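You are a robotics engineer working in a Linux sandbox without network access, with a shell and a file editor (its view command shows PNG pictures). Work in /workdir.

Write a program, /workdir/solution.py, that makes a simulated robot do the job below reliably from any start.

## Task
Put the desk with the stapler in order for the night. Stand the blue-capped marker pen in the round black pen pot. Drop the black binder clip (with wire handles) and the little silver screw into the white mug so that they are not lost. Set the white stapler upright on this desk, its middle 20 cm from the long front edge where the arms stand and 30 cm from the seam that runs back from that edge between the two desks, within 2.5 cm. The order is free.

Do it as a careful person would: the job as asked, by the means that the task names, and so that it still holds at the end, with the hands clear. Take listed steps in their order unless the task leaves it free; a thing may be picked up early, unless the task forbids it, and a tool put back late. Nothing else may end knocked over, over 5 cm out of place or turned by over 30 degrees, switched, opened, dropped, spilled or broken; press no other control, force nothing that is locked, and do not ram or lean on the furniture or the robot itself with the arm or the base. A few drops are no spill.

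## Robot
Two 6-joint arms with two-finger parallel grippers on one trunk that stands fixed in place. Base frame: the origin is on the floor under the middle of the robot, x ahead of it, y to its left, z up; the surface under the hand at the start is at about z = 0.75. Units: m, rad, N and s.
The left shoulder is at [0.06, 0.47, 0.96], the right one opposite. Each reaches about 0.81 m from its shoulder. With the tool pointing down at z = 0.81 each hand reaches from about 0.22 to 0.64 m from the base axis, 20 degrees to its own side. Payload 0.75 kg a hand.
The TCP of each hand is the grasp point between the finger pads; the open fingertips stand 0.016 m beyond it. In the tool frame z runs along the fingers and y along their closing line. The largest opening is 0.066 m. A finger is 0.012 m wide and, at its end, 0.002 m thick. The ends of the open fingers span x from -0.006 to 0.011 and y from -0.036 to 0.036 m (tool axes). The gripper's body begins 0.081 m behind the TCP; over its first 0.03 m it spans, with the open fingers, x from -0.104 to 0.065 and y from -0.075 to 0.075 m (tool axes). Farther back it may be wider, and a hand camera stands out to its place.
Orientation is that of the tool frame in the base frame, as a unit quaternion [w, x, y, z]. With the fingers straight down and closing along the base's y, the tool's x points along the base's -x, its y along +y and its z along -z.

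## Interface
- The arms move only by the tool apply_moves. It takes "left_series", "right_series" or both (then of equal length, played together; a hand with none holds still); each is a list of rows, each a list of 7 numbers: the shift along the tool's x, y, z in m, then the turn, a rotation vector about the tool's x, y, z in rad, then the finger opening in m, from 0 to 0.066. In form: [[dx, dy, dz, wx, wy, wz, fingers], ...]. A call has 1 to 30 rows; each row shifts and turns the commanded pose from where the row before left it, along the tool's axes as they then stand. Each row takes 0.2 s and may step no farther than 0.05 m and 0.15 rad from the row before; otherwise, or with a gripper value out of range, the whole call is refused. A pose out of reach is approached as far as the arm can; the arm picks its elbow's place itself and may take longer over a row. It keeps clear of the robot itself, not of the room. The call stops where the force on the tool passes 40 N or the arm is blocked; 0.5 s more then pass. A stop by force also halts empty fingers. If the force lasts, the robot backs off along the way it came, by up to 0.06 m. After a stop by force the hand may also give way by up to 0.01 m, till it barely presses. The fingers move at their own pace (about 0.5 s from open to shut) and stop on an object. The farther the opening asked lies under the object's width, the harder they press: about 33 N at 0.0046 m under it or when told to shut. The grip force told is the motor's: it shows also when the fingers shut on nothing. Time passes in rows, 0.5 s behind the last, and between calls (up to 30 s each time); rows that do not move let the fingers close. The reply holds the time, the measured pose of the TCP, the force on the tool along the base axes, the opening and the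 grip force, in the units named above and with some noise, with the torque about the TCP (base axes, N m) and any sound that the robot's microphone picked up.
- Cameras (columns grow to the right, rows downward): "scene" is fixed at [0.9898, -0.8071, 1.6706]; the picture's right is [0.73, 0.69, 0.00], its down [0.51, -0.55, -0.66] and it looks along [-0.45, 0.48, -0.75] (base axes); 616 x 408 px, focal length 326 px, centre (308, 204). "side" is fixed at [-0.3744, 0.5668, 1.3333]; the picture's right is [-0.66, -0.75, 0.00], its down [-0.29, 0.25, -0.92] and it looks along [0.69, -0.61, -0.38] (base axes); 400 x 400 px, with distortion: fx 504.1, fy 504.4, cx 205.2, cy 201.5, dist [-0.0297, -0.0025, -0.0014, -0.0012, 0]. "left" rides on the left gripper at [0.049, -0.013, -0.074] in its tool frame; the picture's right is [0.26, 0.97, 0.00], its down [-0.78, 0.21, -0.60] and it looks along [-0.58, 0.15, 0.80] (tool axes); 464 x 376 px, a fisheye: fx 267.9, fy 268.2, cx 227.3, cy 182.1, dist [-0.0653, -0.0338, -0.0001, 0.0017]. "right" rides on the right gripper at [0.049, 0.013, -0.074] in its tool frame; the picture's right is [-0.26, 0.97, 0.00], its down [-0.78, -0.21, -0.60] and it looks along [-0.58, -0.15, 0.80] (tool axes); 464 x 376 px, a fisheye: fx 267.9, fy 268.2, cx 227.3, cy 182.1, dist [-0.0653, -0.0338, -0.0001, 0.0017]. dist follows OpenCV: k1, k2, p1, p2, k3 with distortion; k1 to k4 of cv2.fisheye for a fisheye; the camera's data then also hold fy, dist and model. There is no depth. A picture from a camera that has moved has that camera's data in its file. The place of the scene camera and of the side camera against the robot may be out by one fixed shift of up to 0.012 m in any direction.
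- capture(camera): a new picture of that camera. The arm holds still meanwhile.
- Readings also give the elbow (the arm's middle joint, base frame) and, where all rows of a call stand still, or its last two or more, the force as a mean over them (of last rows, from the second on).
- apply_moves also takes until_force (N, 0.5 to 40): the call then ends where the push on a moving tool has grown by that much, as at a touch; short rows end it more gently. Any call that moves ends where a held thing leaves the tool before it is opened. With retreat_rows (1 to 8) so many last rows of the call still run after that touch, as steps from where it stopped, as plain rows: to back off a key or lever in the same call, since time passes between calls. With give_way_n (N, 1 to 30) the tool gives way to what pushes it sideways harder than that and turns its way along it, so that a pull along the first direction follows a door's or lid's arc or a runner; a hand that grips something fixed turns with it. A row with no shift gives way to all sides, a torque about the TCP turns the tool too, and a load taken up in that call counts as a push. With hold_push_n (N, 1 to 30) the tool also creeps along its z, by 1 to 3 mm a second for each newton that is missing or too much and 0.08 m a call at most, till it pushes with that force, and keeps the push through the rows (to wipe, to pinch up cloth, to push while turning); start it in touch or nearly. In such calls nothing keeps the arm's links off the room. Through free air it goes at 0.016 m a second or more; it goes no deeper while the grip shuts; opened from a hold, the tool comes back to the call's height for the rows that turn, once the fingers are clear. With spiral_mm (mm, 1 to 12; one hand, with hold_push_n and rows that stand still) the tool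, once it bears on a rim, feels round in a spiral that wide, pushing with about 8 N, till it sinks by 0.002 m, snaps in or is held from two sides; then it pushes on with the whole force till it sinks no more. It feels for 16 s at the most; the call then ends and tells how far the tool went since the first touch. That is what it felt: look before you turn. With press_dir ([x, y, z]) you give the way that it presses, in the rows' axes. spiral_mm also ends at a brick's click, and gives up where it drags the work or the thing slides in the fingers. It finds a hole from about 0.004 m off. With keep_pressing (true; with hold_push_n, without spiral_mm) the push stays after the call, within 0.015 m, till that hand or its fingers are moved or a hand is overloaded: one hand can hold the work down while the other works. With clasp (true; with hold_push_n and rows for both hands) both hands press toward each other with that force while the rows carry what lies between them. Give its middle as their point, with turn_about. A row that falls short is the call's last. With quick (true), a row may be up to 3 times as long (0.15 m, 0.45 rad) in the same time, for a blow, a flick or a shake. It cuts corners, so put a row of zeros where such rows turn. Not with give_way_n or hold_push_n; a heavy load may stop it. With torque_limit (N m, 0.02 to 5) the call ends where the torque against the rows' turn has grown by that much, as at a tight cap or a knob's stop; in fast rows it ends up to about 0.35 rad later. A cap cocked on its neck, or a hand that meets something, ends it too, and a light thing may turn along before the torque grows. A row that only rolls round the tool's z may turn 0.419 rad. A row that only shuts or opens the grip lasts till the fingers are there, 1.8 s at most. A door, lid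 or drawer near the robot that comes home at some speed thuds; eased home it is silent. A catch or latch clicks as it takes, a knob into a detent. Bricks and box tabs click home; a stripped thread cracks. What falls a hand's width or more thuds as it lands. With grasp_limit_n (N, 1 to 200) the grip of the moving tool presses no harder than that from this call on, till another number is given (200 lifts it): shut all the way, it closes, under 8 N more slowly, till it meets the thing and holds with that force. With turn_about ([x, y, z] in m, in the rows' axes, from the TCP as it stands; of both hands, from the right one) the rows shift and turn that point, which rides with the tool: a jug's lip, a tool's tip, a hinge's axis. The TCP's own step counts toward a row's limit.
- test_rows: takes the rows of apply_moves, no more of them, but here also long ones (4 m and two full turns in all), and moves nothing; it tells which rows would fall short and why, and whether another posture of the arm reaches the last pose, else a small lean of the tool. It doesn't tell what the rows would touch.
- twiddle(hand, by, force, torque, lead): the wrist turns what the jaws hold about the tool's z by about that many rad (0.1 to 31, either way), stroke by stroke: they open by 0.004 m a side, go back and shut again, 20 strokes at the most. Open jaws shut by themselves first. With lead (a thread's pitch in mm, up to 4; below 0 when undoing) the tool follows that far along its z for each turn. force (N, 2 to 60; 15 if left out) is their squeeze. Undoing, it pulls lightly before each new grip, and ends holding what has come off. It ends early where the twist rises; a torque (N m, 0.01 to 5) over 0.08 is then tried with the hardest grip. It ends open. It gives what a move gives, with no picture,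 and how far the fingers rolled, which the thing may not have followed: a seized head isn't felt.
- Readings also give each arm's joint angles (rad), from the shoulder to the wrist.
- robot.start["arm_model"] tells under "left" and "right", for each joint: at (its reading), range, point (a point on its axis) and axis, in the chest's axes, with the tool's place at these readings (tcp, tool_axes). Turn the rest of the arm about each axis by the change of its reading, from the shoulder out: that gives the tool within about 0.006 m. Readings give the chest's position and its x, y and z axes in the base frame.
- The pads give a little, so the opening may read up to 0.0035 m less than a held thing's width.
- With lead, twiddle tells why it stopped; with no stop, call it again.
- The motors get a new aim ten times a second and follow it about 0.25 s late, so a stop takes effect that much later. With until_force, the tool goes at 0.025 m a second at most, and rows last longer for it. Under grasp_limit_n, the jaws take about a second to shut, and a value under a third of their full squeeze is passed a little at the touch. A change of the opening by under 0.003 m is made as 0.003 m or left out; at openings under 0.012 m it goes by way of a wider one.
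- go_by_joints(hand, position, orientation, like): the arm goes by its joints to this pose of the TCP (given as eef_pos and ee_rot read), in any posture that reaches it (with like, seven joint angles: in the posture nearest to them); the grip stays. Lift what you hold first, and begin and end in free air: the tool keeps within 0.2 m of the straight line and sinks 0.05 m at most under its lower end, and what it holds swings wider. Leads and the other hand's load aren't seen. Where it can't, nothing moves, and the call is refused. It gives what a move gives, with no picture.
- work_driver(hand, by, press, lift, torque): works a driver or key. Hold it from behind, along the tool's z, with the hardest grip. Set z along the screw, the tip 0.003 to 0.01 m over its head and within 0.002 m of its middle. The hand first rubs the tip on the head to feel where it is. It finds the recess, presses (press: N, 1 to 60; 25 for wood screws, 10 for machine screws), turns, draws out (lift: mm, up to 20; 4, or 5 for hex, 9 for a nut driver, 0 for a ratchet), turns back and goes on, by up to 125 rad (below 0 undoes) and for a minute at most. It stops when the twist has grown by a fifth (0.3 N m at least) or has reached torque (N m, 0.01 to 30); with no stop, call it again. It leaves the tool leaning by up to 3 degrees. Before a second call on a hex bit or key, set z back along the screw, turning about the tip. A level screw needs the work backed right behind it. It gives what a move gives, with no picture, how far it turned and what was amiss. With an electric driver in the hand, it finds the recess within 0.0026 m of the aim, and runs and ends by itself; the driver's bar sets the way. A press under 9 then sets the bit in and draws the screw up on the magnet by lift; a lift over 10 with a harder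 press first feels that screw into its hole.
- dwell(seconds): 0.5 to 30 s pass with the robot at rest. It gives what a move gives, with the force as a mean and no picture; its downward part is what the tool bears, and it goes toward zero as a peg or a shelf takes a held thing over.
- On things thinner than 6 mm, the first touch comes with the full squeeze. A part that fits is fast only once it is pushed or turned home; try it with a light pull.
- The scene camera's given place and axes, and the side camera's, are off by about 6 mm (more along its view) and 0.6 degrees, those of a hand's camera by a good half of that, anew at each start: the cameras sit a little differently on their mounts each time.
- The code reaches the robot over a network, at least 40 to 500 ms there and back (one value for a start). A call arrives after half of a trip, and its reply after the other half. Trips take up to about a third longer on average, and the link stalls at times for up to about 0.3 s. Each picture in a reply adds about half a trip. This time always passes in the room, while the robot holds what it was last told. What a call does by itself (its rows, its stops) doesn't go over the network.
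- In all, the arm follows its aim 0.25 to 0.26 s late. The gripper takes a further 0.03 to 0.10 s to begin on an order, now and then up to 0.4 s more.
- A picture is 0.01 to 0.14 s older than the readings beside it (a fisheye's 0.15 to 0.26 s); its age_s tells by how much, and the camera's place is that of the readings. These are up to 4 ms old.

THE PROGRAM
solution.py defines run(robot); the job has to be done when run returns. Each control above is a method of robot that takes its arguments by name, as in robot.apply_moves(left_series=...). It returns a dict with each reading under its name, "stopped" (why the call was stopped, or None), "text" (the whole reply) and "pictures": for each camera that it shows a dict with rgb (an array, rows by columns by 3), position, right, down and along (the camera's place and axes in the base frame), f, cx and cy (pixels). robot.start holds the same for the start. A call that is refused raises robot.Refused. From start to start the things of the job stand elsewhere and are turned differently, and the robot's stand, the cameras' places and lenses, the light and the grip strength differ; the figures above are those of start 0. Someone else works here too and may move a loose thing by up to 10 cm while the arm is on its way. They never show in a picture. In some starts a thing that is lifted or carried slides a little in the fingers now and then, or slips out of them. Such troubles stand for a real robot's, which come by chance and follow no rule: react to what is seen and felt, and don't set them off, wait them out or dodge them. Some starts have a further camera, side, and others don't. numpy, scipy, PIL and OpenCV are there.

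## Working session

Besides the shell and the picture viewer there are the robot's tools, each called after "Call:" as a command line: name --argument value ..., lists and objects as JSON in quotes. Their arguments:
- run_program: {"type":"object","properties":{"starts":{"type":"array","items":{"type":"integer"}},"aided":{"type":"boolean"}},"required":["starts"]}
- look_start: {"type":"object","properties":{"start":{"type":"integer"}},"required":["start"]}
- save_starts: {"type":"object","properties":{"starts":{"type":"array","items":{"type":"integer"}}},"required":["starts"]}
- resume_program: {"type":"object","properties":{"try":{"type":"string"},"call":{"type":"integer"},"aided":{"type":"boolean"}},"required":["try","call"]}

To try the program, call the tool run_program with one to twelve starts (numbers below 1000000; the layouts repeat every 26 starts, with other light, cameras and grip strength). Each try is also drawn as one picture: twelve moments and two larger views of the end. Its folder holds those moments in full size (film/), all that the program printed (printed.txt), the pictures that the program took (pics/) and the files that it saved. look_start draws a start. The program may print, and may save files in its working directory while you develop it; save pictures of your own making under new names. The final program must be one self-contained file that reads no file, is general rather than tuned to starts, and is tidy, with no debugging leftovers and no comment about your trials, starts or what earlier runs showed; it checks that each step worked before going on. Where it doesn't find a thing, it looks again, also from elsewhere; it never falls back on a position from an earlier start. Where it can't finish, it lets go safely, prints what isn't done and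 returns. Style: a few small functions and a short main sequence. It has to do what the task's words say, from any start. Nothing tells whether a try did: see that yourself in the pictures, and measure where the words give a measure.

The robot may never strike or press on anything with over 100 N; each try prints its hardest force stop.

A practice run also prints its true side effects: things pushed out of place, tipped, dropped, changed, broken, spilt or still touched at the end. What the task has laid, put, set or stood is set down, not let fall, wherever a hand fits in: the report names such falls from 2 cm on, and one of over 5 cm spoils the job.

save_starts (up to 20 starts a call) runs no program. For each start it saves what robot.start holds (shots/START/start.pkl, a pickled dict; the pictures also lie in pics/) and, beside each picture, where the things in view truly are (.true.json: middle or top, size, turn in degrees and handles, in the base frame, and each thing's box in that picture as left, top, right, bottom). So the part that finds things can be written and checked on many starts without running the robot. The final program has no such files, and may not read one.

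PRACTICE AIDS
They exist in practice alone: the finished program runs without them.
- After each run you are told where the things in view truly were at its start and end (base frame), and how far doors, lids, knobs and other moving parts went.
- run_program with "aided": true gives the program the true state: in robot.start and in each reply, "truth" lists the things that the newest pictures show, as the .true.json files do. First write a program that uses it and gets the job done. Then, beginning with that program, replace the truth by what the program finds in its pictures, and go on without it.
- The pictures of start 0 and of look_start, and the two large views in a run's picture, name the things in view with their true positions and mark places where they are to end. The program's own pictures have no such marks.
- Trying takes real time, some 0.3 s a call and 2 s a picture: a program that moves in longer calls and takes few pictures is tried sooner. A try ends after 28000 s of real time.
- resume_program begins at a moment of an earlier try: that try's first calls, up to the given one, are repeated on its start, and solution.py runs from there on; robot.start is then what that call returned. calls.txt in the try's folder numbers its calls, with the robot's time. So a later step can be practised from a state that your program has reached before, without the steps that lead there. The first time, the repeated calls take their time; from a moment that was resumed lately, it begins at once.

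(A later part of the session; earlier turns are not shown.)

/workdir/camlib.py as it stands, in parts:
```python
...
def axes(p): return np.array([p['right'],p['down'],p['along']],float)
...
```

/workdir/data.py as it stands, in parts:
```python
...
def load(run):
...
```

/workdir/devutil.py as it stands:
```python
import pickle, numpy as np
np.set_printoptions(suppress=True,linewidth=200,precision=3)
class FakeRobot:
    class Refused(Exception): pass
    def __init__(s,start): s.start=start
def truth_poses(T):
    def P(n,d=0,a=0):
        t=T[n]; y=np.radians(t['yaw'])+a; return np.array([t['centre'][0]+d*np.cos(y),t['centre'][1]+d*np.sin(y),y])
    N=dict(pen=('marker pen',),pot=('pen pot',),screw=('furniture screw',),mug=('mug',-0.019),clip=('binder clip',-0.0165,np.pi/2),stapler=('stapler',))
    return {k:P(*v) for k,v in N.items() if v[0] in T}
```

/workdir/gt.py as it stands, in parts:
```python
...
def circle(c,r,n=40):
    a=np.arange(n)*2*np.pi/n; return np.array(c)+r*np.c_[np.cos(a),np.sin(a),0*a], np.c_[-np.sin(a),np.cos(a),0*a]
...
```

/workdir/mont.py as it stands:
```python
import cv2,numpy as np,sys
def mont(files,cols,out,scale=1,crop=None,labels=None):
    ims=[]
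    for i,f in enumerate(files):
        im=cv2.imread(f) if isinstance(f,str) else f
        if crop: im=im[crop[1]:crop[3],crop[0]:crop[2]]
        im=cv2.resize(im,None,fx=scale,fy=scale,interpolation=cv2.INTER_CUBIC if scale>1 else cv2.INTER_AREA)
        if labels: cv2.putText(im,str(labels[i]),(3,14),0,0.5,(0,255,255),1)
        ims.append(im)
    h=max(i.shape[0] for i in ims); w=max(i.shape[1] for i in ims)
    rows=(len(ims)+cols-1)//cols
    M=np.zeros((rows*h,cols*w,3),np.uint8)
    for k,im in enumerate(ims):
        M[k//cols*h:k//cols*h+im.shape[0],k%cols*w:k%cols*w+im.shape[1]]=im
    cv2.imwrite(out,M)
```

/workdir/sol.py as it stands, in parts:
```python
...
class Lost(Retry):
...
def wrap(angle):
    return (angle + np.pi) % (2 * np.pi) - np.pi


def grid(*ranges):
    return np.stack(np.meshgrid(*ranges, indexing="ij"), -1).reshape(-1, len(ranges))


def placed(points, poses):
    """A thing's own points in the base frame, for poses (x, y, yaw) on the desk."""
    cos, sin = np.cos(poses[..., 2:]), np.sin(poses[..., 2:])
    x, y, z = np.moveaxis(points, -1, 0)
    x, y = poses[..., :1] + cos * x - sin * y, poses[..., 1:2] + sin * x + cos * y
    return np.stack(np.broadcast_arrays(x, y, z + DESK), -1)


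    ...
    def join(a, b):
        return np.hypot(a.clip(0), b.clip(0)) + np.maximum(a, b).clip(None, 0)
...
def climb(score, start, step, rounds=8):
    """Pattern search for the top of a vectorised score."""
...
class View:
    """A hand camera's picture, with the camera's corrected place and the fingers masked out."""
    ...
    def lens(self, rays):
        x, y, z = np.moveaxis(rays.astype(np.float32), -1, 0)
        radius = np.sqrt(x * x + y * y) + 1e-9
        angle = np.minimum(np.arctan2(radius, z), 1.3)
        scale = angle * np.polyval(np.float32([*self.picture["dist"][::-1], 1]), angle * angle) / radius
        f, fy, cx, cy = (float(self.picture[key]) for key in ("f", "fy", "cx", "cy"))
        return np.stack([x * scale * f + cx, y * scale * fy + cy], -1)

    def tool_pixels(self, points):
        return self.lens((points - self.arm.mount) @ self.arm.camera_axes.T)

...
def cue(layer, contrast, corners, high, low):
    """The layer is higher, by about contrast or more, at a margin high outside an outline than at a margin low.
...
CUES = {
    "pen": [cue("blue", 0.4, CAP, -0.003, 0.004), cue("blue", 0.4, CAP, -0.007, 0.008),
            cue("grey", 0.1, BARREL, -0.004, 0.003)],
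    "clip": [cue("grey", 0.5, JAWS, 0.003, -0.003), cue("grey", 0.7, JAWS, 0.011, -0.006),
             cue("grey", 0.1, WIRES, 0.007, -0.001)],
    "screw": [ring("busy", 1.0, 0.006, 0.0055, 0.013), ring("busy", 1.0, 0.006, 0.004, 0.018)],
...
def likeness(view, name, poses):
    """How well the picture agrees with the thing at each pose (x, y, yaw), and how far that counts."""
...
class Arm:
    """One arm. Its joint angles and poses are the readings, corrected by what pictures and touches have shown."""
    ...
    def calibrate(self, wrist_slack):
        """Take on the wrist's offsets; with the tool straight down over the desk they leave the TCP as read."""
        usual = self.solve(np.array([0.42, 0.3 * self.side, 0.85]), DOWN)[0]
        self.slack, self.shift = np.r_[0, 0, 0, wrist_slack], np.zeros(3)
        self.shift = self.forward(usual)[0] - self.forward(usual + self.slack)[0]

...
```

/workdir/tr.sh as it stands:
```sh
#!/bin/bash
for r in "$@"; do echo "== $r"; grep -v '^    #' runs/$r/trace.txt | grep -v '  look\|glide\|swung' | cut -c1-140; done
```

Call:
run_program --starts '[65,92,107,109,112]' --aided true

```text
start 65: the program ran to its end; ended at 399 s after 329 calls; force stops 0; side effects: none; picture: runs/026_start65/film.png
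truly, at the start (base frame, m): marker pen middle [0.274, -0.118, 0.759], turned -137.0 degrees; pen pot middle [0.443, -0.15, 0.799], turned 102.0 degrees; furniture screw middle [0.386, 0.254, 0.756], turned 153.0 degrees; mug middle [0.638, 0.274, 0.797], turned -33.0 degrees; binder clip middle [0.487, -0.058, 0.758], turned 92.0 degrees; stapler middle [0.675, 0.124, 0.763], turned -81.0 degrees; front right desk top [0.49, -0.2, 0.75], turned -90.0 degrees
truly, at the end (base frame, m): marker pen middle [0.445, -0.148, 0.822], turned -109.0 degrees; pen pot middle [0.443, -0.15, 0.799], turned 102.0 degrees; furniture screw middle [0.605, 0.297, 0.761], turned 119.0 degrees; mug middle [0.638, 0.274, 0.797], turned -33.0 degrees; binder clip middle [0.619, 0.286, 0.765], turned 104.0 degrees; stapler middle [0.391, 0.104, 0.763], turned -134.0 degrees; front right desk top [0.49, -0.2, 0.75], turned -90.0 degrees
truly, parts that move: stapler arm turns from 0 (shut) to 7 (open) degrees: 0 at the start, 0 to 0.4 on the way, 0 at the end; staple magazine turns from 0 (shut) to 6 (open) degrees: -0 at the start, -0 to 2.4 on the way, -0 at the end; ball head thumb screw turns from 0 (shut) to 180 (open) degrees: 0 at the start, 0 to 0 on the way, 0 at the end; ball head camera plate turns from 0 (shut) to 120 (open) degrees: -0 at the start, -0 to -0 on the way, -0 at the end; clamp jaw slides from 0 (shut) to 32 (open) mm: -0 at the start, -0 to -0 on the way, -0 at the end; phone stand cradle turns from 0 (shut) to 50 (open) degrees: 0 at the start, 0 to 0 on the way, 0 at the end

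start 92: the program ran to its end; ended at 567 s after 404 calls; force stops 10, the hardest at 40 N; side effects: none; picture: runs/026_start92/film.png
truly, at the start (base frame, m): marker pen middle [0.288, -0.04, 0.759], turned 149.0 degrees; pen pot middle [0.637, -0.041, 0.799], turned 166.0 degrees; furniture screw middle [0.337, 0.093, 0.756], turned -28.0 degrees; mug middle [0.547, 0.254, 0.797], turned -7.0 degrees; binder clip middle [0.59, 0.154, 0.758], turned -125.0 degrees; stapler middle [0.666, 0.103, 0.763], turned -81.0 degrees; front right desk top [0.49, -0.2, 0.75], turned -90.0 degrees
truly, at the end (base frame, m): marker pen middle [0.642, -0.037, 0.822], turned -15.0 degrees; pen pot middle [0.637, -0.041, 0.799], turned 166.0 degrees; mug middle [0.547, 0.254, 0.797], turned -8.0 degrees; binder clip middle [0.525, 0.257, 0.773], turned 11.0 degrees; stapler middle [0.412, 0.103, 0.763], turned -121.0 degrees; front right desk top [0.49, -0.2, 0.75], turned -90.0 degrees
truly, parts that move: stapler arm turns from 0 (shut) to 7 (open) degrees: 0 at the start, -0.1 to 1 on the way, 0 at the end; staple magazine turns from 0 (shut) to 6 (open) degrees: -0 at the start, -0 to 6.5 on the way, -0 at the end; ball head thumb screw turns from 0 (shut) to 180 (open) degrees: 0 at the start, 0 to 0 on the way, 0 at the end; ball head camera plate turns from 0 (shut) to 120 (open) degrees: -0 at the start, -0 to -0 on the way, -0 at the end; clamp jaw slides from 0 (shut) to 32 (open) mm: -0 at the start, -0 to -0 on the way, -0 at the end; phone stand cradle turns from 0 (shut) to 50 (open) degrees: 0 at the start, 0 to 0 on the way, 0 at the end
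the screw is not in the fingers (opening 0.000 m)

start 107: the program ran to its end; ended at 383 s after 327 calls; force stops 0; side effects: none; picture: runs/026_start107/film.png
truly, at the start (base frame, m): marker pen middle [0.362, 0.058, 0.759], turned 169.0 degrees; pen pot middle [0.447, -0.107, 0.799], turned 172.0 degrees; furniture screw middle [0.32, 0.268, 0.756], turned 13.0 degrees; mug middle [0.403, 0.406, 0.797], turned -76.0 degrees; binder clip middle [0.489, 0.039, 0.758], turned -130.0 degrees; stapler middle [0.621, 0.207, 0.763], turned -81.0 degrees; front right desk top [0.44, -0.1, 0.75], turned -90.0 degrees; stapler arm middle [0.621, 0.206, 0.792], turned to 0.0 degrees (shut 0.0, open 7.0)
truly, at the end (base frame, m): marker pen middle [0.448, -0.106, 0.822], turned -78.0 degrees; pen pot middle [0.447, -0.107, 0.799], turned 172.0 degrees; mug middle [0.403, 0.408, 0.797], turned -73.0 degrees; binder clip middle [0.405, 0.424, 0.778], turned -131.0 degrees; stapler middle [0.352, 0.203, 0.763], turned -150.0 degrees; front right desk top [0.44, -0.1, 0.75], turned -90.0 degrees; stapler arm middle [0.351, 0.202, 0.792], turned to 0.0 degrees (shut 0.0, open 7.0)
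truly, parts that move: stapler arm turns from 0 (shut) to 7 (open) degrees: 0 at the start, 0 to 0 on the way, 0 at the end; staple magazine turns from 0 (shut) to 6 (open) degrees: -0 at the start, -0 to -0 on the way, -0 at the end; phone stand cradle turns from 0 (shut) to 50 (open) degrees: 0 at the start, 0 to 0 on the way, 0 at the end; ball head camera plate turns from 0 (shut) to 120 (open) degrees: -0 at the start, -0 to -0 on the way, -0 at the end; ball head thumb screw turns from 0 (shut) to 180 (open) degrees: 0 at the start, 0 to 0 on the way, 0 at the end; clamp jaw slides from 0 (shut) to 32 (open) mm: -0 at the start, -0 to -0 on the way, -0 at the end

start 109: the program ran to its end; ended at 504 s after 373 calls; force stops 0; side effects: none; picture: runs/026_start109/film.png
truly, at the start (base frame, m): marker pen middle [0.243, -0.104, 0.759], turned -44.0 degrees; pen pot middle [0.563, -0.176, 0.799], turned 20.0 degrees; furniture screw middle [0.377, 0.168, 0.756], turned -53.0 degrees; mug middle [0.567, 0.409, 0.797], turned 80.0 degrees; binder clip middle [0.405, 0.043, 0.758], turned -37.0 degrees; stapler middle [0.62, 0.098, 0.763], turned -81.0 degrees; front right desk top [0.44, -0.15, 0.75], turned -90.0 degrees; stapler arm middle [0.62, 0.097, 0.792], turned to 0.0 degrees (shut 0.0, open 7.0); camera ball head middle [0.694, 0.161, 0.767], turned -90.0 degrees; ball head thumb screw middle [0.696, 0.189, 0.768], turned to 0.0 degrees (shut 0.0, open 180.0); phone stand cradle middle [0.708, 0.062, 0.787], turned to 0.0 degrees (shut 0.0, open 50.0); ball head camera plate middle [0.717, 0.142, 0.767], turned to -0.0 degrees (shut 0.0, open 120.0)
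truly, at the end (base frame, m): marker pen middle [0.562, -0.173, 0.822], turned -88.0 degrees; pen pot middle [0.563, -0.176, 0.799], turned 20.0 degrees; furniture screw middle [0.587, 0.39, 0.763], turned 111.0 degrees; mug middle [0.567, 0.409, 0.797], turned 80.0 degrees; binder clip middle [0.565, 0.398, 0.765], turned 0.0 degrees; stapler middle [0.355, 0.151, 0.763], turned -151.0 degrees; front right desk top [0.44, -0.15, 0.75], turned -90.0 degrees
truly, parts that move: stapler arm turns from 0 (shut) to 7 (open) degrees: 0 at the start, 0 to 0 on the way, 0 at the end; ball head thumb screw turns from 0 (shut) to 180 (open) degrees: 0 at the start, 0 to 0 on the way, 0 at the end; phone stand cradle turns from 0 (shut) to 50 (open) degrees: 0 at the start, 0 to 0 on the way, 0 at the end; ball head camera plate turns from 0 (shut) to 120 (open) degrees: -0 at the start, -0 to -0 on the way, -0 at the end; staple magazine turns from 0 (shut) to 6 (open) degrees: -0 at the start, -0 to -0 on the way, -0 at the end; clamp jaw slides from 0 (shut) to 32 (open) mm: -0 at the start, -0 to -0 on the way, -0 at the end
the pen is not where it was

start 112: the program ran to its end; ended at 608 s after 387 calls; force stops 3, the hardest at 40 N; side effects: none; picture: runs/026_start112/film.png
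truly, at the start (base frame, m): marker pen middle [0.354, -0.006, 0.759], turned -15.0 degrees; pen pot middle [0.48, -0.154, 0.799], turned 59.0 degrees; furniture screw middle [0.279, 0.17, 0.756], turned -12.0 degrees; mug middle [0.395, 0.284, 0.797], turned -84.0 degrees; binder clip middle [0.557, 0.075, 0.758], turned -161.0 degrees; stapler middle [0.636, 0.126, 0.763], turned -81.0 degrees; front right desk top [0.44, -0.15, 0.75], turned -90.0 degrees; stapler arm middle [0.636, 0.124, 0.792], turned to 0.0 degrees (shut 0.0, open 7.0); staple magazine middle [0.636, 0.127, 0.771], turned to -0.0 degrees (shut 0.0, open 6.0); camera ball head middle [0.694, 0.161, 0.767], turned -90.0 degrees; ball head thumb screw middle [0.696, 0.189, 0.768], turned to 0.0 degrees (shut 0.0, open 180.0)
truly, at the end (base frame, m): marker pen middle [0.482, -0.155, 0.822], turned 158.0 degrees; pen pot middle [0.48, -0.154, 0.799], turned 59.0 degrees; furniture screw middle [0.401, 0.299, 0.762], turned 34.0 degrees; mug middle [0.395, 0.284, 0.797], turned -84.0 degrees; binder clip middle [0.4, 0.299, 0.774], turned 175.0 degrees; stapler middle [0.35, 0.151, 0.763], turned 90.0 degrees; front right desk top [0.44, -0.15, 0.75], turned -90.0 degrees
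truly, parts that move: stapler arm turns from 0 (shut) to 7 (open) degrees: 0 at the start, 0 to 0 on the way, 0 at the end; staple magazine turns from 0 (shut) to 6 (open) degrees: -0 at the start, -0 to -0 on the way, -0 at the end; ball head thumb screw turns from 0 (shut) to 180 (open) degrees: 0 at the start, 0 to 0 on the way, 0 at the end; phone stand cradle turns from 0 (shut) to 50 (open) degrees: 0 at the start, 0 to 0 on the way, 0 at the end; ball head camera plate turns from 0 (shut) to 120 (open) degrees: -0 at the start, -0 to 7.4 on the way, 7.4 at the end; clamp jaw slides from 0 (shut) to 32 (open) mm: -0 at the start, -0 to -0 on the way, -0 at the end
the fingers came down on something
```

```bash
cd /workdir && for r in 026_start65 026_start92 026_start107 026_start109 026_start112; do echo == $r; grep "slack" runs/$r/trace.txt | head -1; ./tr.sh $r | awk '/PLAN screw/{f=1} /PUT_AWAY screw/{f=0} f' | grep -v "feel\| 12 ->\|handle"; done; ./tr.sh 026_start112 | tail -28
```

```text
== 026_start65
slack (-23,6,-16) mount (538,-125,-797)
PLAN screw left cost 0.06 point (0,0,6) tilt 0 roll 0 (382,258,767) None
  find screw 21 1 -> (389,250) 0 deg score 0.66  err (3,-4) 0
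  find screw 22 1 -> (389,248) 0 deg score 0.52  err (3,-6) 0
PICKED screw w 10.9
  find mug 23 1 -> (624,285) 0 deg score 0.84  err (2,1) 0
  floor True
PUT_IN screw None
  find mug 25 1 -> (621,286) 0 deg score 0.89  err (-1,2) 0
  new 277
== 026_start92
slack (56,6,40) mount (542,-146,-806)
PLAN screw left cost 0.06 point (0,0,6) tilt 0 roll 0 (338,93,767) None
  find screw 21 1 -> (325,92) 0 deg score 0.74  err (-12,-1) 0
  find screw 22 1 -> (326,92) 0 deg score 0.57  err (-11,-1) 0
RETRY in pick the screw is not in the fingers (opening 0.000 m)
BACKED OFF
  find mug 23 1 -> (528,249) 0 deg score 0.89  err (0,-7) 0
PLAN screw left cost 0.10 point (0,0,6) tilt 0 roll 0 (397,99,767) None
  find screw 36 1 -> (384,104) 0 deg score 0.69  err (-11,0) 0
  find screw 37 1 -> (385,106) 0 deg score 0.65  err (-10,2) 0
PICKED screw w 11.1
  find mug 38 1 -> (528,251) 0 deg score 0.86  err (-1,-6) 0
  floor True
PUT_IN screw None
  find mug 40 1 -> (529,250) 0 deg score 0.89  err (0,-7) 0
  new 69
== 026_start107
slack (-11,6,4) mount (506,-112,-718)
PLAN screw left cost 0.07 point (0,0,6) tilt 0 roll 0 (319,266,767) None
  find screw 21 1 -> (316,269) 0 deg score 0.69  err (-4,1) 0
  find screw 22 1 -> (315,268) 0 deg score 0.54  err (-5,0) 0
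PICKED screw w 11.2
  find mug 23 1 -> (397,430) 0 deg score 0.88  err (-1,5) 0
  floor True
PUT_IN screw None
  find mug 25 1 -> (395,423) 0 deg score 0.88  err (-4,-2) 0
  new 132
== 026_start109
slack (32,31,-21) mount (506,-161,-801)
PLAN screw left cost 0.07 point (0,0,6) tilt 0 roll 0 (380,165,767) None
  find screw 36 1 -> (371,158) 0 deg score 0.68  err (-6,-10) 0
  find screw 37 1 -> (372,158) 0 deg score 0.65  err (-5,-10) 0
PICKED screw w 11.5
  find mug 38 1 -> (566,383) 0 deg score 0.88  err (2,-7) 0
  floor True
PUT_IN screw None
  find mug 40 1 -> (566,383) 0 deg score 0.88  err (2,-8) 0
  new 124
== 026_start112
slack (-1,15,4) mount (499,-124,-706)
PLAN screw left cost 0.06 point (0,0,6) tilt 0 roll 0 (285,162,767) None
  find screw 21 1 -> (277,166) 0 deg score 0.66  err (-2,-4) 0
  find screw 22 1 -> (275,167) 0 deg score 0.54  err (-4,-3) 0
PICKED screw w 11.6
  find mug 23 1 -> (393,303) 0 deg score 0.86  err (-0,-0) 0
  floor True
PUT_IN screw None
  find mug 25 1 -> (393,299) 0 deg score 0.89  err (0,-4) 0
  new 213
PICKED clip w 30.9
  find mug 29 1 -> (394,298) 0 deg score 0.88  err (1,-5) 0
  feel False off (-0,-0,1) herr (-0)
  floor True
PUT_IN clip None
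  find mug 31 1 -> (393,300) 0 deg score 0.90  err (-0,-3) 0
  new 1406
PUT_AWAY clip True
  find stapler 32 3 -> (637,123) 280 deg score 0.89 next 0.32 err (1,-3) 1
PLAN stapler left cost 3.50 point (-10,0,13) tilt 32 roll -8 (633,141,768) None
  feel False off (-1,1,-1) herr (-0)
  feel True off (-0,-1,31) herr (-0)
RETRY in pick the fingers came down on something
BACKED OFF
  find pot 36 12 -> (482,-153) 0 deg score 0.50 next 0.12 err (2,1) 0
  find mug 36 12 -> (394,299) 0 deg score 0.92 next 0.32 err (1,-4) 0
handle -85 -84.0
  find stapler 36 12 -> (638,119) 279 deg score 0.87 next 0.36 err (2,-7) -0
  find stapler 48 3 -> (637,122) 279 deg score 0.85 next 0.30 err (1,-4) 0
PLAN stapler left cost 3.46 point (-10,0,13) tilt 32 roll -8 (633,141,768) None
  feel False off (1,-1,-1) herr (-0)
  feel True off (2,-3,17) herr (-0)
PICKED stapler w 30.9
  feel True off (1,-1,21) herr (-1)
SET_DOWN stapler None
  find stapler 52 3 -> (347,148) 89 deg score 0.49 next 0.20 err (-3,-3) -1
PUT_AWAY stapler True
end calls 387 clock 607.7 real 986
```

```bash
cd /workdir && cat > t61.py <<'E'
import pickle,sys,glob,numpy as np
for f in sorted(glob.glob('runs/*/views.pkl'))[15:]:
    try: S,V,L=pickle.load(open(f,'rb'))
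    except Exception as e: continue
    first={}; last={}
    for i,v in enumerate(V):
        for t in v.get('truth') or []:
            first.setdefault(t['name'],t); last[t['name']]=(i,t)
    ev=[]
    for n,t in first.items():
        if 'centre' not in t or n in ('furniture screw','binder clip','marker pen','mug','pen pot','stapler','stapler arm','staple magazine'): continue
        i,u=last[n]; d=np.linalg.norm(np.array(u['centre'])-t['centre'])*1e3; a=u.get('yaw',u.get('now',0))-t.get('yaw',t.get('now',0))
        if d>1.5 or abs(a)>1: ev.append('%s %.0fmm %.0f'%(n,d,a))
    b=first.get('camera ball head'); s=first['stapler']
    if b: print(f.split('/')[1],len(V),last['camera ball head'][0],((np.array(s['centre'])-b['centre'])[:2]*1e3).round(),'; '.join(ev))
E
python3 t61.py; n=$(grep -n "find screw 22" runs/026_start92/trace.txt | cut -d: -f1); sed -n "$((n-4)),+32p" runs/026_start92/trace.txt | grep -v "# miss" | cut -c1-100
```

```text
015_start0 43 40 [-57. -35.] camera ball head 6mm 5; ball head thumb screw 4mm 0; ball head camera plate 7mm 0
015_start12 55 52 [-69. -88.] 
016_start11 39 37 [-70.  -4.] 
016_start27 54 52 [-76. -69.] 
016_start28 55 52 [-77.  32.] camera ball head 1mm -2; ball head thumb screw 2mm 0
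016_start35 39 36 [-71. -51.] 
016_start36 39 36 [-73.  77.] 
016_start38 39 38 [-70. -88.] 
017_start52 54 51 [-57. -35.] camera ball head 11mm 10; ball head camera plate 12mm 0
017_start53 54 52 [-77. -69.] 
017_start54 39 38 [-77.  32.] 
017_start55 39 38 [-73.  -4.] 
017_start56 54 53 [-71. -41.] 
017_start57 54 53 [-73. -63.] 
017_start58 39 36 [-72. -26.] 
017_start59 39 38 [-76. -18.] 
017_start60 39 36 [-58. -35.] camera ball head 10mm 6; ball head thumb screw 6mm 0; ball head camera plate 11mm 0
017_start62 39 38 [-73.  77.] 
018_start63 54 51 [-69.  -4.] 
019_start105 68 66 [-76. -69.] 
019_start61 39 36 [-72. -51.] 
019_start80 39 36 [-77.  32.] 
019_start82 39 37 [-71. -41.] 
019_start84 54 53 [-72. -26.] 
019_start90 39 36 [-70. -88.] 
020_start104 70 68 [-57. -35.] camera ball head 9mm -1; ball head thumb screw 9mm 0; ball head camera plate 9mm 0
020_start136 39 36 [-71. -26.] camera ball head 2mm 0; ball head camera plate 2mm 0
020_start137 39 38 [-77. -18.] 
020_start139 39 36 [-71. -51.] 
020_start141 39 37 [-70.  -4.] 
020_start142 39 36 [-69. -88.] 
022_start14 85 82 [-78.  -8.] 
022_start15 177 175 [-73. -82.] 
023_start14 66 63 [-78.  -8.] 
023_start15 54 53 [-73. -82.] 
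023_start40 82 79 [-78.  -8.] 
023_start41 54 53 [-73. -82.] 
024_start106 39 36 [-77.  32.] 
024_start39 171 169 [-68.  13.] 
024_start66 85 84 [-78.  -8.] 
024_start67 69 68 [-72. -82.] 
026_start107 40 39 [-73.  -4.] 
026_start109 54 53 [-74. -63.] 
026_start112 55 53 [-58. -35.] camera ball head 8mm 0; ball head thumb screw 9mm 0; ball head camera plate 12mm 7
026_start65 39 36 [-68.  13.] 
026_start92 54 51 [-77.  -8.] 
    #152 t223 apply l n2 d(4,-0,7) p (336,87,794) F (3,-4,6) w 32.0  
  feel False off (1,0,1) herr (-1)
  look 22 left
  find screw 22 1 -> (326,92) 0 deg score 0.57  err (-11,-1) 0
    #154 t224 apply l n2 d(-3,-4,-4) p (336,87,793) F (-10,16,3) w 32.0  
  glide off (-0,1,-1)
    #155 t225 apply l n2 d(3,5,8) p (336,88,789) F (3,-5,5) w 32.0  
    #156 t226 apply l n2 d(-2,-5,-1) p (336,88,787) F (-10,16,3) w 32.0  
    #157 t228 apply l n2 d(3,4,7) p (337,87,784) F (3,-4,6) w 32.0  
    #158 t229 apply l n2 d(-2,-4,0) p (335,88,781) F (-8,15,4) w 32.0  
    #159 t230 apply l n2 d(-4,-1,2) p (337,87,778) F (-10,14,6) w 32.0  
    #160 t231 apply l n2 d(6,5,7) p (336,86,776) F (3,-4,5) w 32.0  
    #161 t232 apply l n2 d(-2,2,3) p (336,88,772) F (1,-2,5) w 32.0  
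    #162 t234 apply l n2 d(3,-2,3) p (335,88,769) F (-3,4,5) w 32.0  
    #163 t235 apply l n2 d(-3,-7,-1) p (337,84,768) F (-9,16,4) w 32.0  
    #164 t236 apply l n2 d(1,5,-1) p (336,86,765) F (5,-9,0) w 32.0  
    #165 t237 apply l n2 d(4,2,11) p (336,86,765) F (1,-3,15) w 32.5  
    #166 t238 apply l n2 d(-2,-3,-5) p (336,86,765) F (-1,0,8) w 32.0  
  feel True off (1,-1,14) herr (-1)
```

```bash
cd /workdir && cat sv.py | head -30; python3 sv.py 026_start92 21 22 37 38
```

```text
# show views of a run with the found outlines: sv.py run ids...
import sys,pickle,cv2,numpy as np,sol
from devutil import *
from mont import mont
def load(run):
    st,V,LOG=pickle.load(open(f'runs/{run}/views.pkl','rb')); A={h:sol.Arm(FakeRobot(st),h) for h in ('left','right')}; out=[]
    for i,d in enumerate(V):
        a=A[d['hand']]; a.mount,a.load=d['mount'],d['load']; a.calibrate(d['slack'][-3:]); a.shift=d['shift'] if np.any(d.get('shift',0)) else a.shift
        a.reading={a.name+'_joint angles':np.insert(d['joints'],2,0),a.name+'_grip_width':d['opening']}
        v=sol.View(a,d['picture']); v.id=i; v.truth=d['truth']; out.append(v)
    return st,out,LOG
def draw(v,LOG,gain=1.3):
    im=np.clip(v.picture['rgb'][...,::-1]*gain,0,255).astype(np.uint8).copy()
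    cv2.drawContours(im,cv2.findContours(v.clear.astype(np.uint8),1,1)[0],-1,(255,128,0))
    for l in LOG:
        if v.id in l['views']:
            for c in sol.CUES[l['name']]:
                for u in v.lens((sol.placed(np.c_[c.spots[:,:2]+c.outward*(c.margins[0] if l['name'] in sol.ROUND else 0),c.spots[:,2]],l['pose'])-v.eye)@v.axes.T): cv2.circle(im,tuple(u.round().astype(int).tolist()),1,(0,0,255),-1)
    return im
if __name__=='__main__':
    st,V,LOG=load(sys.argv[1]); ids=list(map(int,sys.argv[2:]))
    mont([draw(V[i],LOG) for i in ids],4,'v/a.png',labels=ids)
```

View /workdir/v/a.png

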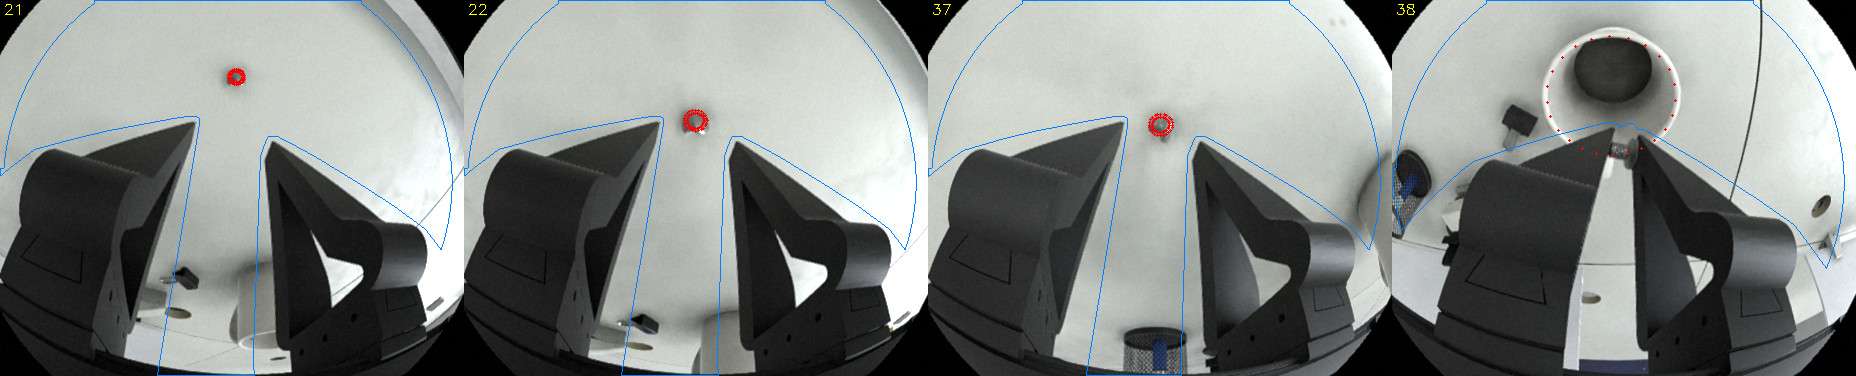

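```bash
cd /workdir && for r in 026_start92 024_start66 023_start14 023_start40 022_start14; do echo $r; grep slack runs/$r/trace.txt | head -1; awk '/PLAN screw/{f=1} /PICKED screw|BACKED/{if(f)exit} f' runs/$r/trace.txt | grep -v "# miss" | grep -A5 "feel True" | cut -c1-100; done
```

```text
026_start92
slack (56,6,40) mount (542,-146,-806)
  feel True off (1,-1,14) herr (-1)
    #167 t239 apply l n2 d(-5,-3,-20) p (335,88,765) F (7,-12,-9) w 32.0  
  glide off (-1,1,-1)
    #168 t241 apply l n3 d(0,0,0) p (335,88,765) F (6,-10,-8) w 0.0  
RETRY in pick the screw is not in the fingers (opening 0.000 m)
    #169 t243 apply l n3 d(0,0,0) p (335,88,765) F (6,-10,-8) w 12.1  
024_start66
slack (57,7,37) mount (518,-125,-749)
  feel True off (0,-0,13) herr (-1)
    #225 t352 apply l n2 d(-4,-9,-20) p (336,87,766) F (-4,7,-4) w 31.9  
  glide off (-0,1,0)
    #226 t354 apply l n3 d(0,0,0) p (336,86,766) F (0,0,-4) w 0.0  
RETRY in pick the screw is not in the fingers (opening 0.000 m)
    #227 t356 apply l n3 d(0,0,0) p (336,87,766) F (-2,3,-4) w 11.9  
023_start14
slack (61,15,41) mount (477,-176,-683)
  feel True off (-0,-1,14) herr (-1)
    #208 t285 apply l n2 d(-1,-2,-16) p (334,87,766) F (11,-15,-8) w 31.9  left joints allow a turn 
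  glide off (0,1,-1)
    #209 t286 apply l n3 d(0,0,0) p (334,87,765) F (12,-17,-2) w 10.5  left joints allow a turn abou
    #210 t288 apply l n4 d(-5,-4,-29) p (334,86,791) F (-2,3,-10) w 10.5  left joints allow a turn a
  glide off (-1,-1,-1)
023_start40
slack (57,8,38) mount (529,-104,-735)
  feel True off (1,1,14) herr (-1)
    #210 t338 apply l n2 d(-6,-9,-18) p (335,87,765) F (-2,3,-6) w 32.0  left joints allow a turn ab
  glide off (0,0,-1)
    #211 t340 apply l n3 d(0,0,0) p (334,87,765) F (-3,4,0) w 9.2  left joints allow a turn about th
    #212 t342 apply l n4 d(-5,-0,-31) p (335,88,790) F (-3,3,-9) w 9.2  left joints allow a turn abo
  glide off (-1,0,-1)
022_start14
slack (61,14,41) mount (477,-176,-683)
  feel True off (1,1,13) herr (-1)
    #224 t292 apply l n2 d(-4,-7,-20) p (335,86,765) F (8,-10,-6) w 31.9  
  glide off (-0,0,-1)
    #225 t294 apply l n3 d(0,0,0) p (335,85,766) F (6,-9,-0) w 9.9  
    #226 t295 apply l n4 d(-7,-3,-29) p (334,86,789) F (-1,3,-10) w 9.9  
  glide off (-2,-0,-2)
```

```bash
cd /workdir && cat > t62.py <<'E'
import sys,glob,pickle,cv2,numpy as np,sol
from devutil import *
from mont import mont
ims=[];labs=[]
for run in sys.argv[1:]:
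    st,V,LOG=pickle.load(open(f'runs/{run}/views.pkl','rb')); A={h:sol.Arm(FakeRobot(st),h) for h in ('left','right')}
    def view(i):
        d=V[i]; a=A[d['hand']]; a.mount,a.load=d['mount'],d['load']; a.calibrate(d['slack'][-3:]); a.shift=d['shift']
        a.reading={a.name+'_joint angles':np.insert(d['joints'],2,0),a.name+'_grip_width':d['opening']}
        return sol.View(a,d['picture'])
    L=[l for l in LOG if l['name']=='screw' and len(l['views'])==1]
    l=L[1]; i=l['views'][0]
    def crop(v,c,marks):
        K=4; M=np.array([[K,0,110-K*c[0]],[0,K,110-K*c[1]]],float)
        im=cv2.warpAffine(np.clip(v.picture['rgb'][...,::-1]*1.3,0,255).astype(np.uint8),M,(220,220),flags=cv2.INTER_CUBIC)
        for u in marks: cv2.circle(im,tuple((M@np.r_[u,1]).round().astype(int).tolist()),2,(0,0,255),-1)
        return im
    v=view(i); pts=sol.placed(np.r_[[[0,0,.006]],[[.0065*np.cos(a),.0065*np.sin(a),.006] for a in np.arange(8)*np.pi/4]],l['pose']); u=v.lens((pts-v.eye)@v.axes.T)
    ims.append(crop(v,u[0],u)); labs.append(run[1:3]+'_'+run[9:])
    v=view(i+1); u=v.tool_pixels(np.array([[x,0,0.011] for x in (0.005,0,0.01)]))
    ims.append(crop(v,u[0],u)); labs.append('%.1f'%(v.opening*1e3))
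mont(ims,8,'v/a.png',labels=labs)
E
python3 t62.py 026_start92 024_start66 023_start14 023_start40 022_start14 026_start65 026_start107 026_start109 026_start112 024_start106 024_start39 024_start67 020_start104 020_start136 020_start137 020_start139 020_start141 020_start142 019_start105 019_start82
```

```text
(no output)
```

View /workdir/v/a.png

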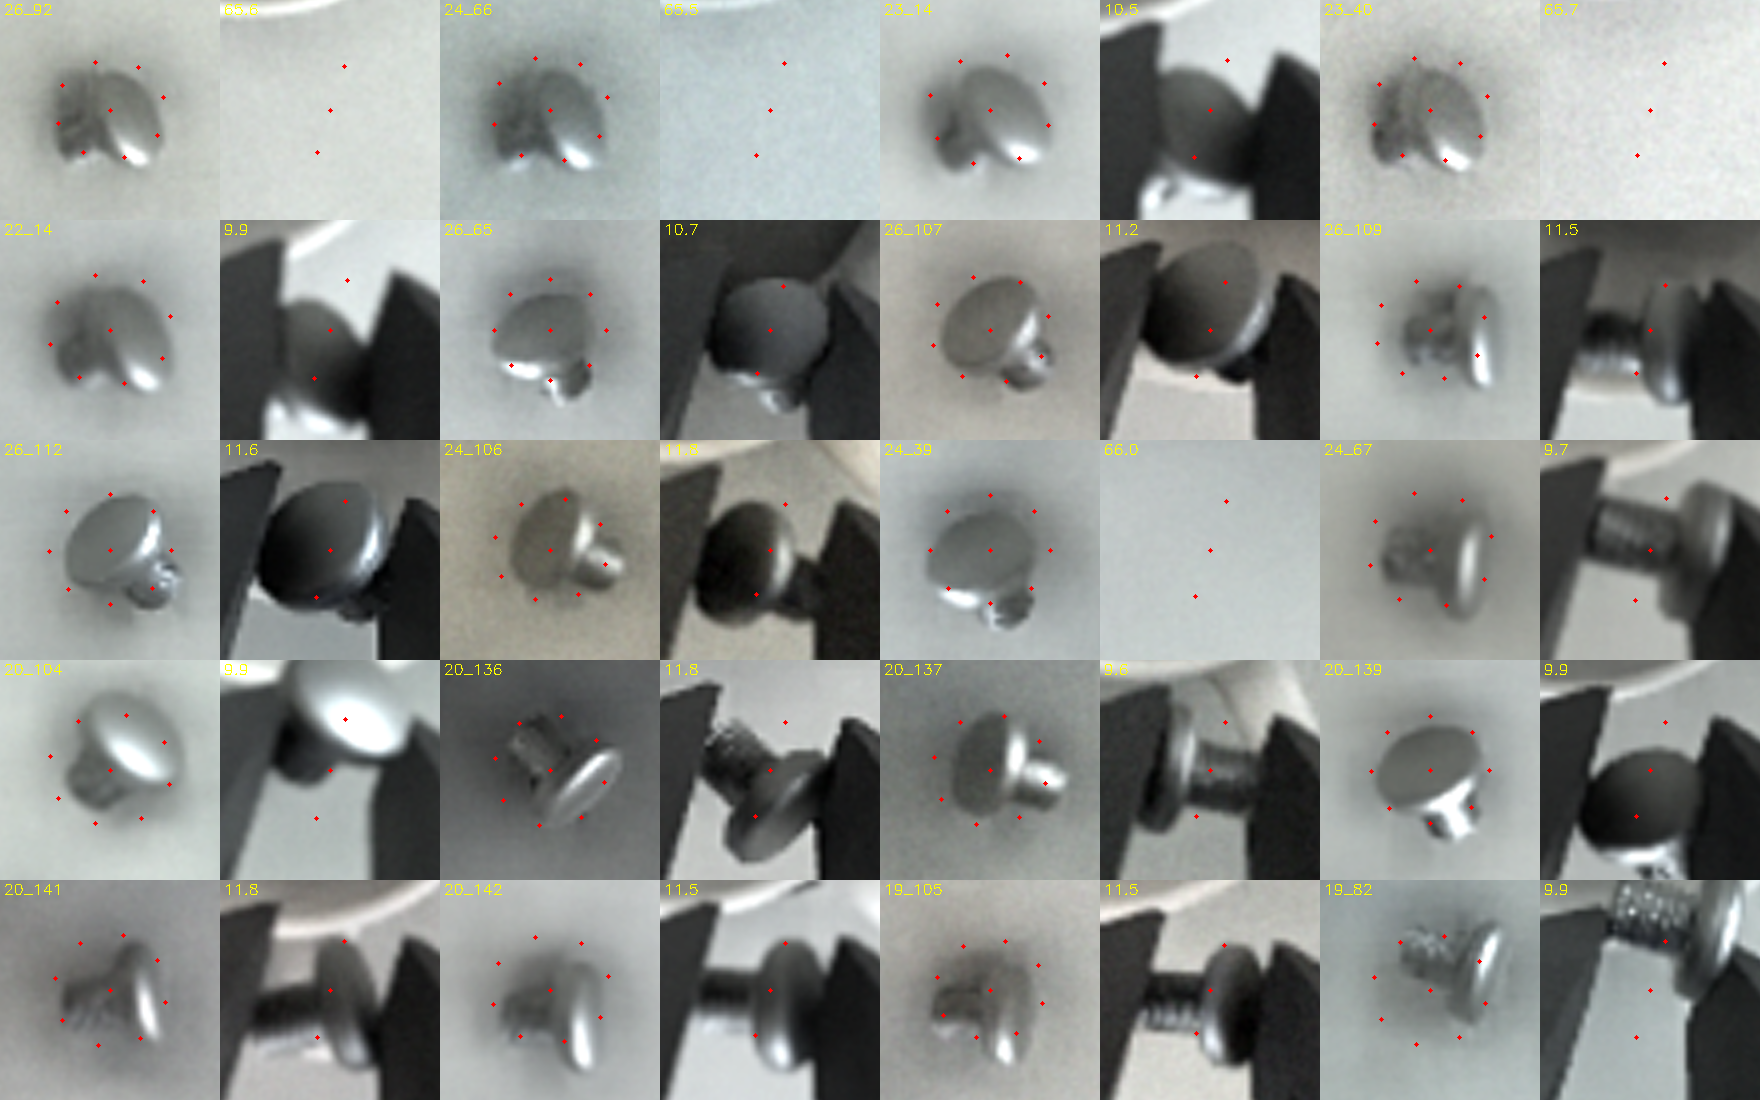

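```bash
cd /workdir && cat > t63.py <<'E'
# collect close views of the screw
import sys,glob,pickle,numpy as np
out=[]
for f in sorted(glob.glob('runs/*/views.pkl'))[12:]:
    st,V,LOG=pickle.load(open(f,'rb'))
    st={k:v for k,v in st.items()}; st['pictures']={h:{k:v for k,v in st['pictures'][h].items() if k!='rgb'} for h in ('left','right')}
    for l in LOG:
        if l['name']=='screw' and len(l['views'])==1:
            d=V[l['views'][0]]; t=[t for t in d['truth'] or [] if t['name']=='furniture screw']
            if t and np.linalg.norm(l['pose'][:2]-t[0]['centre'][:2])<0.025: out.append((f.split('/')[1],l['views'][0],st,d,l['pose'],t[0]))
pickle.dump(out,open('screws.pkl','wb')); print(len(out),[o[5]['tilt'] for o in out])
E
python3 t63.py
cat > t64.py <<'E'
import pickle,numpy as np,sol,cv2
from sol import *
from devutil import *
from mont import mont
D=[]
for run,i,st,d,pose,t in pickle.load(open('screws.pkl','rb')):
    a=sol.Arm(FakeRobot(st),d['hand']); a.mount,a.load=d['mount'],d['load']; a.calibrate(d['slack'][-3:]); a.shift=d['shift']
    a.reading={a.name+'_joint angles':np.insert(d['joints'],2,0),a.name+'_grip_width':d['opening']}
    D.append((run,i,sol.View(a,d['picture']),pose,t))
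def orient(view,pose,name='lying screw'):
    poses=pose*[1,1,0]+grid(*[np.arange(-3,4)*0.001]*2,np.arange(24)*np.pi/12)
    score=lambda p:likeness(view,name,p)[0]
    return climb(score,poses[score(poses).argmax()],[0.0005,0.0005,0.13],4)
def ev(cues,show=False,name='lying screw'):
    CUES[name]=cues; R=[]; ims=[]
    for run,i,v,pose,t in D:
        p,s=orient(v,pose,name)
        R.append((np.degrees(wrap(p[2]-np.radians(t['yaw']))),s,v.eye[2]<0.9,t['tilt']==11))
        if show:
            c=cues[0]; u=v.lens((placed(np.r_[[[0,0,.005]],c.spots[:,:3]],p)-v.eye)@v.axes.T); K=4 if v.eye[2]<0.9 else 6
            M=np.array([[K,0,80-K*u[0,0]],[0,K,80-K*u[0,1]]],float)
            im=cv2.warpAffine(np.clip(v.picture['rgb'][...,::-1]*1.3,0,255).astype(np.uint8),M,(160,160),flags=cv2.INTER_CUBIC)
            for w in u: cv2.circle(im,tuple((M@np.r_[w,1]).round().astype(int).tolist()),1,(0,0,255),-1)
            ims.append(im)
    R=np.array(R)
    if show: mont(ims[-60:],12,'v/a.png',labels=['%.0f %.2f'%tuple(r[:2]) for r in R[-60:]])
    return R
def rep(R,label=''):
    s=label
    for near in (0,1):
        r=R[(R[:,2]==near)&(R[:,3]==1)]; e=np.radians(r[:,0]); m=np.angle(np.exp(2j*e).mean())/2; d=np.degrees(abs(wrap(2*(e-m))/2))
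        s+=' | n%d bias %.0f med %.0f p90 %.0f max %.0f >25:%d flips %d score %.2f'%(len(r),np.degrees(m),np.median(d),np.percentile(d,90),d.max(),(d>25).sum(),min((np.cos(e-m)<0).sum(),(np.cos(e-m)>0).sum()),r[:,1].mean())
    print(s,flush=True)
def outline(L): return [(x/1e3,y/1e3,z/1e3,z/1e3) for x,y,z in L]
if __name__=='__main__':
    O=outline([(-7.5,0,1),(-7,4.2,2),(-5.5,6,6),(-3,6,6),(-1.5,3,11),(-0.5,2.5,4),(5.5,2.5,2.5),(5.5,0,3)])
    for name in ('lying screw','lying'):
      for c,m in ((0.1,0.001),(0.25,0.001),(0.25,0.0015)):
        rep(ev([cue('grey',c,O,m,-m)],(c,m,name)==(0.25,0.001,'lying'),name),f'{name} {c} {m}')
E
python3 t64.py
```

```text
104 [11, 11, 11, 11, 11, 11, 11, 11, 11, 11, 11, 11, 11, 11, 11, 11, 11, 11, 11, 11, 11, 11, 11, 11, 11, 11, 11, 11, 11, 11, 11, 11, 11, 11, 11, 11, 11, 11, 11, 11, 11, 11, 11, 11, 11, 11, 11, 11, 11, 11, 11, 11, 11, 11, 11, 11, 11, 11, 11, 11, 11, 11, 11, 11, 11, 11, 11, 11, 11, 11, 11, 11, 11, 11, 11, 11, 11, 11, 113, 113, 11, 11, 11, 11, 11, 11, 11, 11, 92, 92, 11, 11, 11, 11, 11, 11, 11, 11, 11, 11, 11, 11, 98, 98]
lying screw 0.1 0.001 | n49 bias -38 med 32 p90 79 max 89 >25:33 flips 17 score 0.67 | n49 bias -34 med 43 p90 79 max 90 >25:32 flips 23 score 0.66
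lying screw 0.25 0.001 | n49 bias 13 med 39 p90 78 max 82 >25:35 flips 20 score 0.31 | n49 bias 70 med 39 p90 80 max 87 >25:36 flips 16 score 0.31
lying screw 0.25 0.0015 | n49 bias 3 med 43 p90 70 max 84 >25:38 flips 18 score 0.48 | n49 bias 85 med 42 p90 82 max 89 >25:34 flips 17 score 0.51
lying 0.1 0.001 | n49 bias -30 med 37 p90 71 max 86 >25:36 flips 16 score 0.77 | n49 bias -41 med 38 p90 83 max 90 >25:35 flips 23 score 0.77
lying 0.25 0.001 | n49 bias 28 med 36 p90 84 max 90 >25:30 flips 22 score 0.47 | n49 bias 60 med 43 p90 75 max 88 >25:33 flips 17 score 0.48
lying 0.25 0.0015 | n49 bias 5 med 43 p90 72 max 83 >25:36 flips 20 score 0.62 | n49 bias -87 med 43 p90 85 max 89 >25:36 flips 20 score 0.64
```

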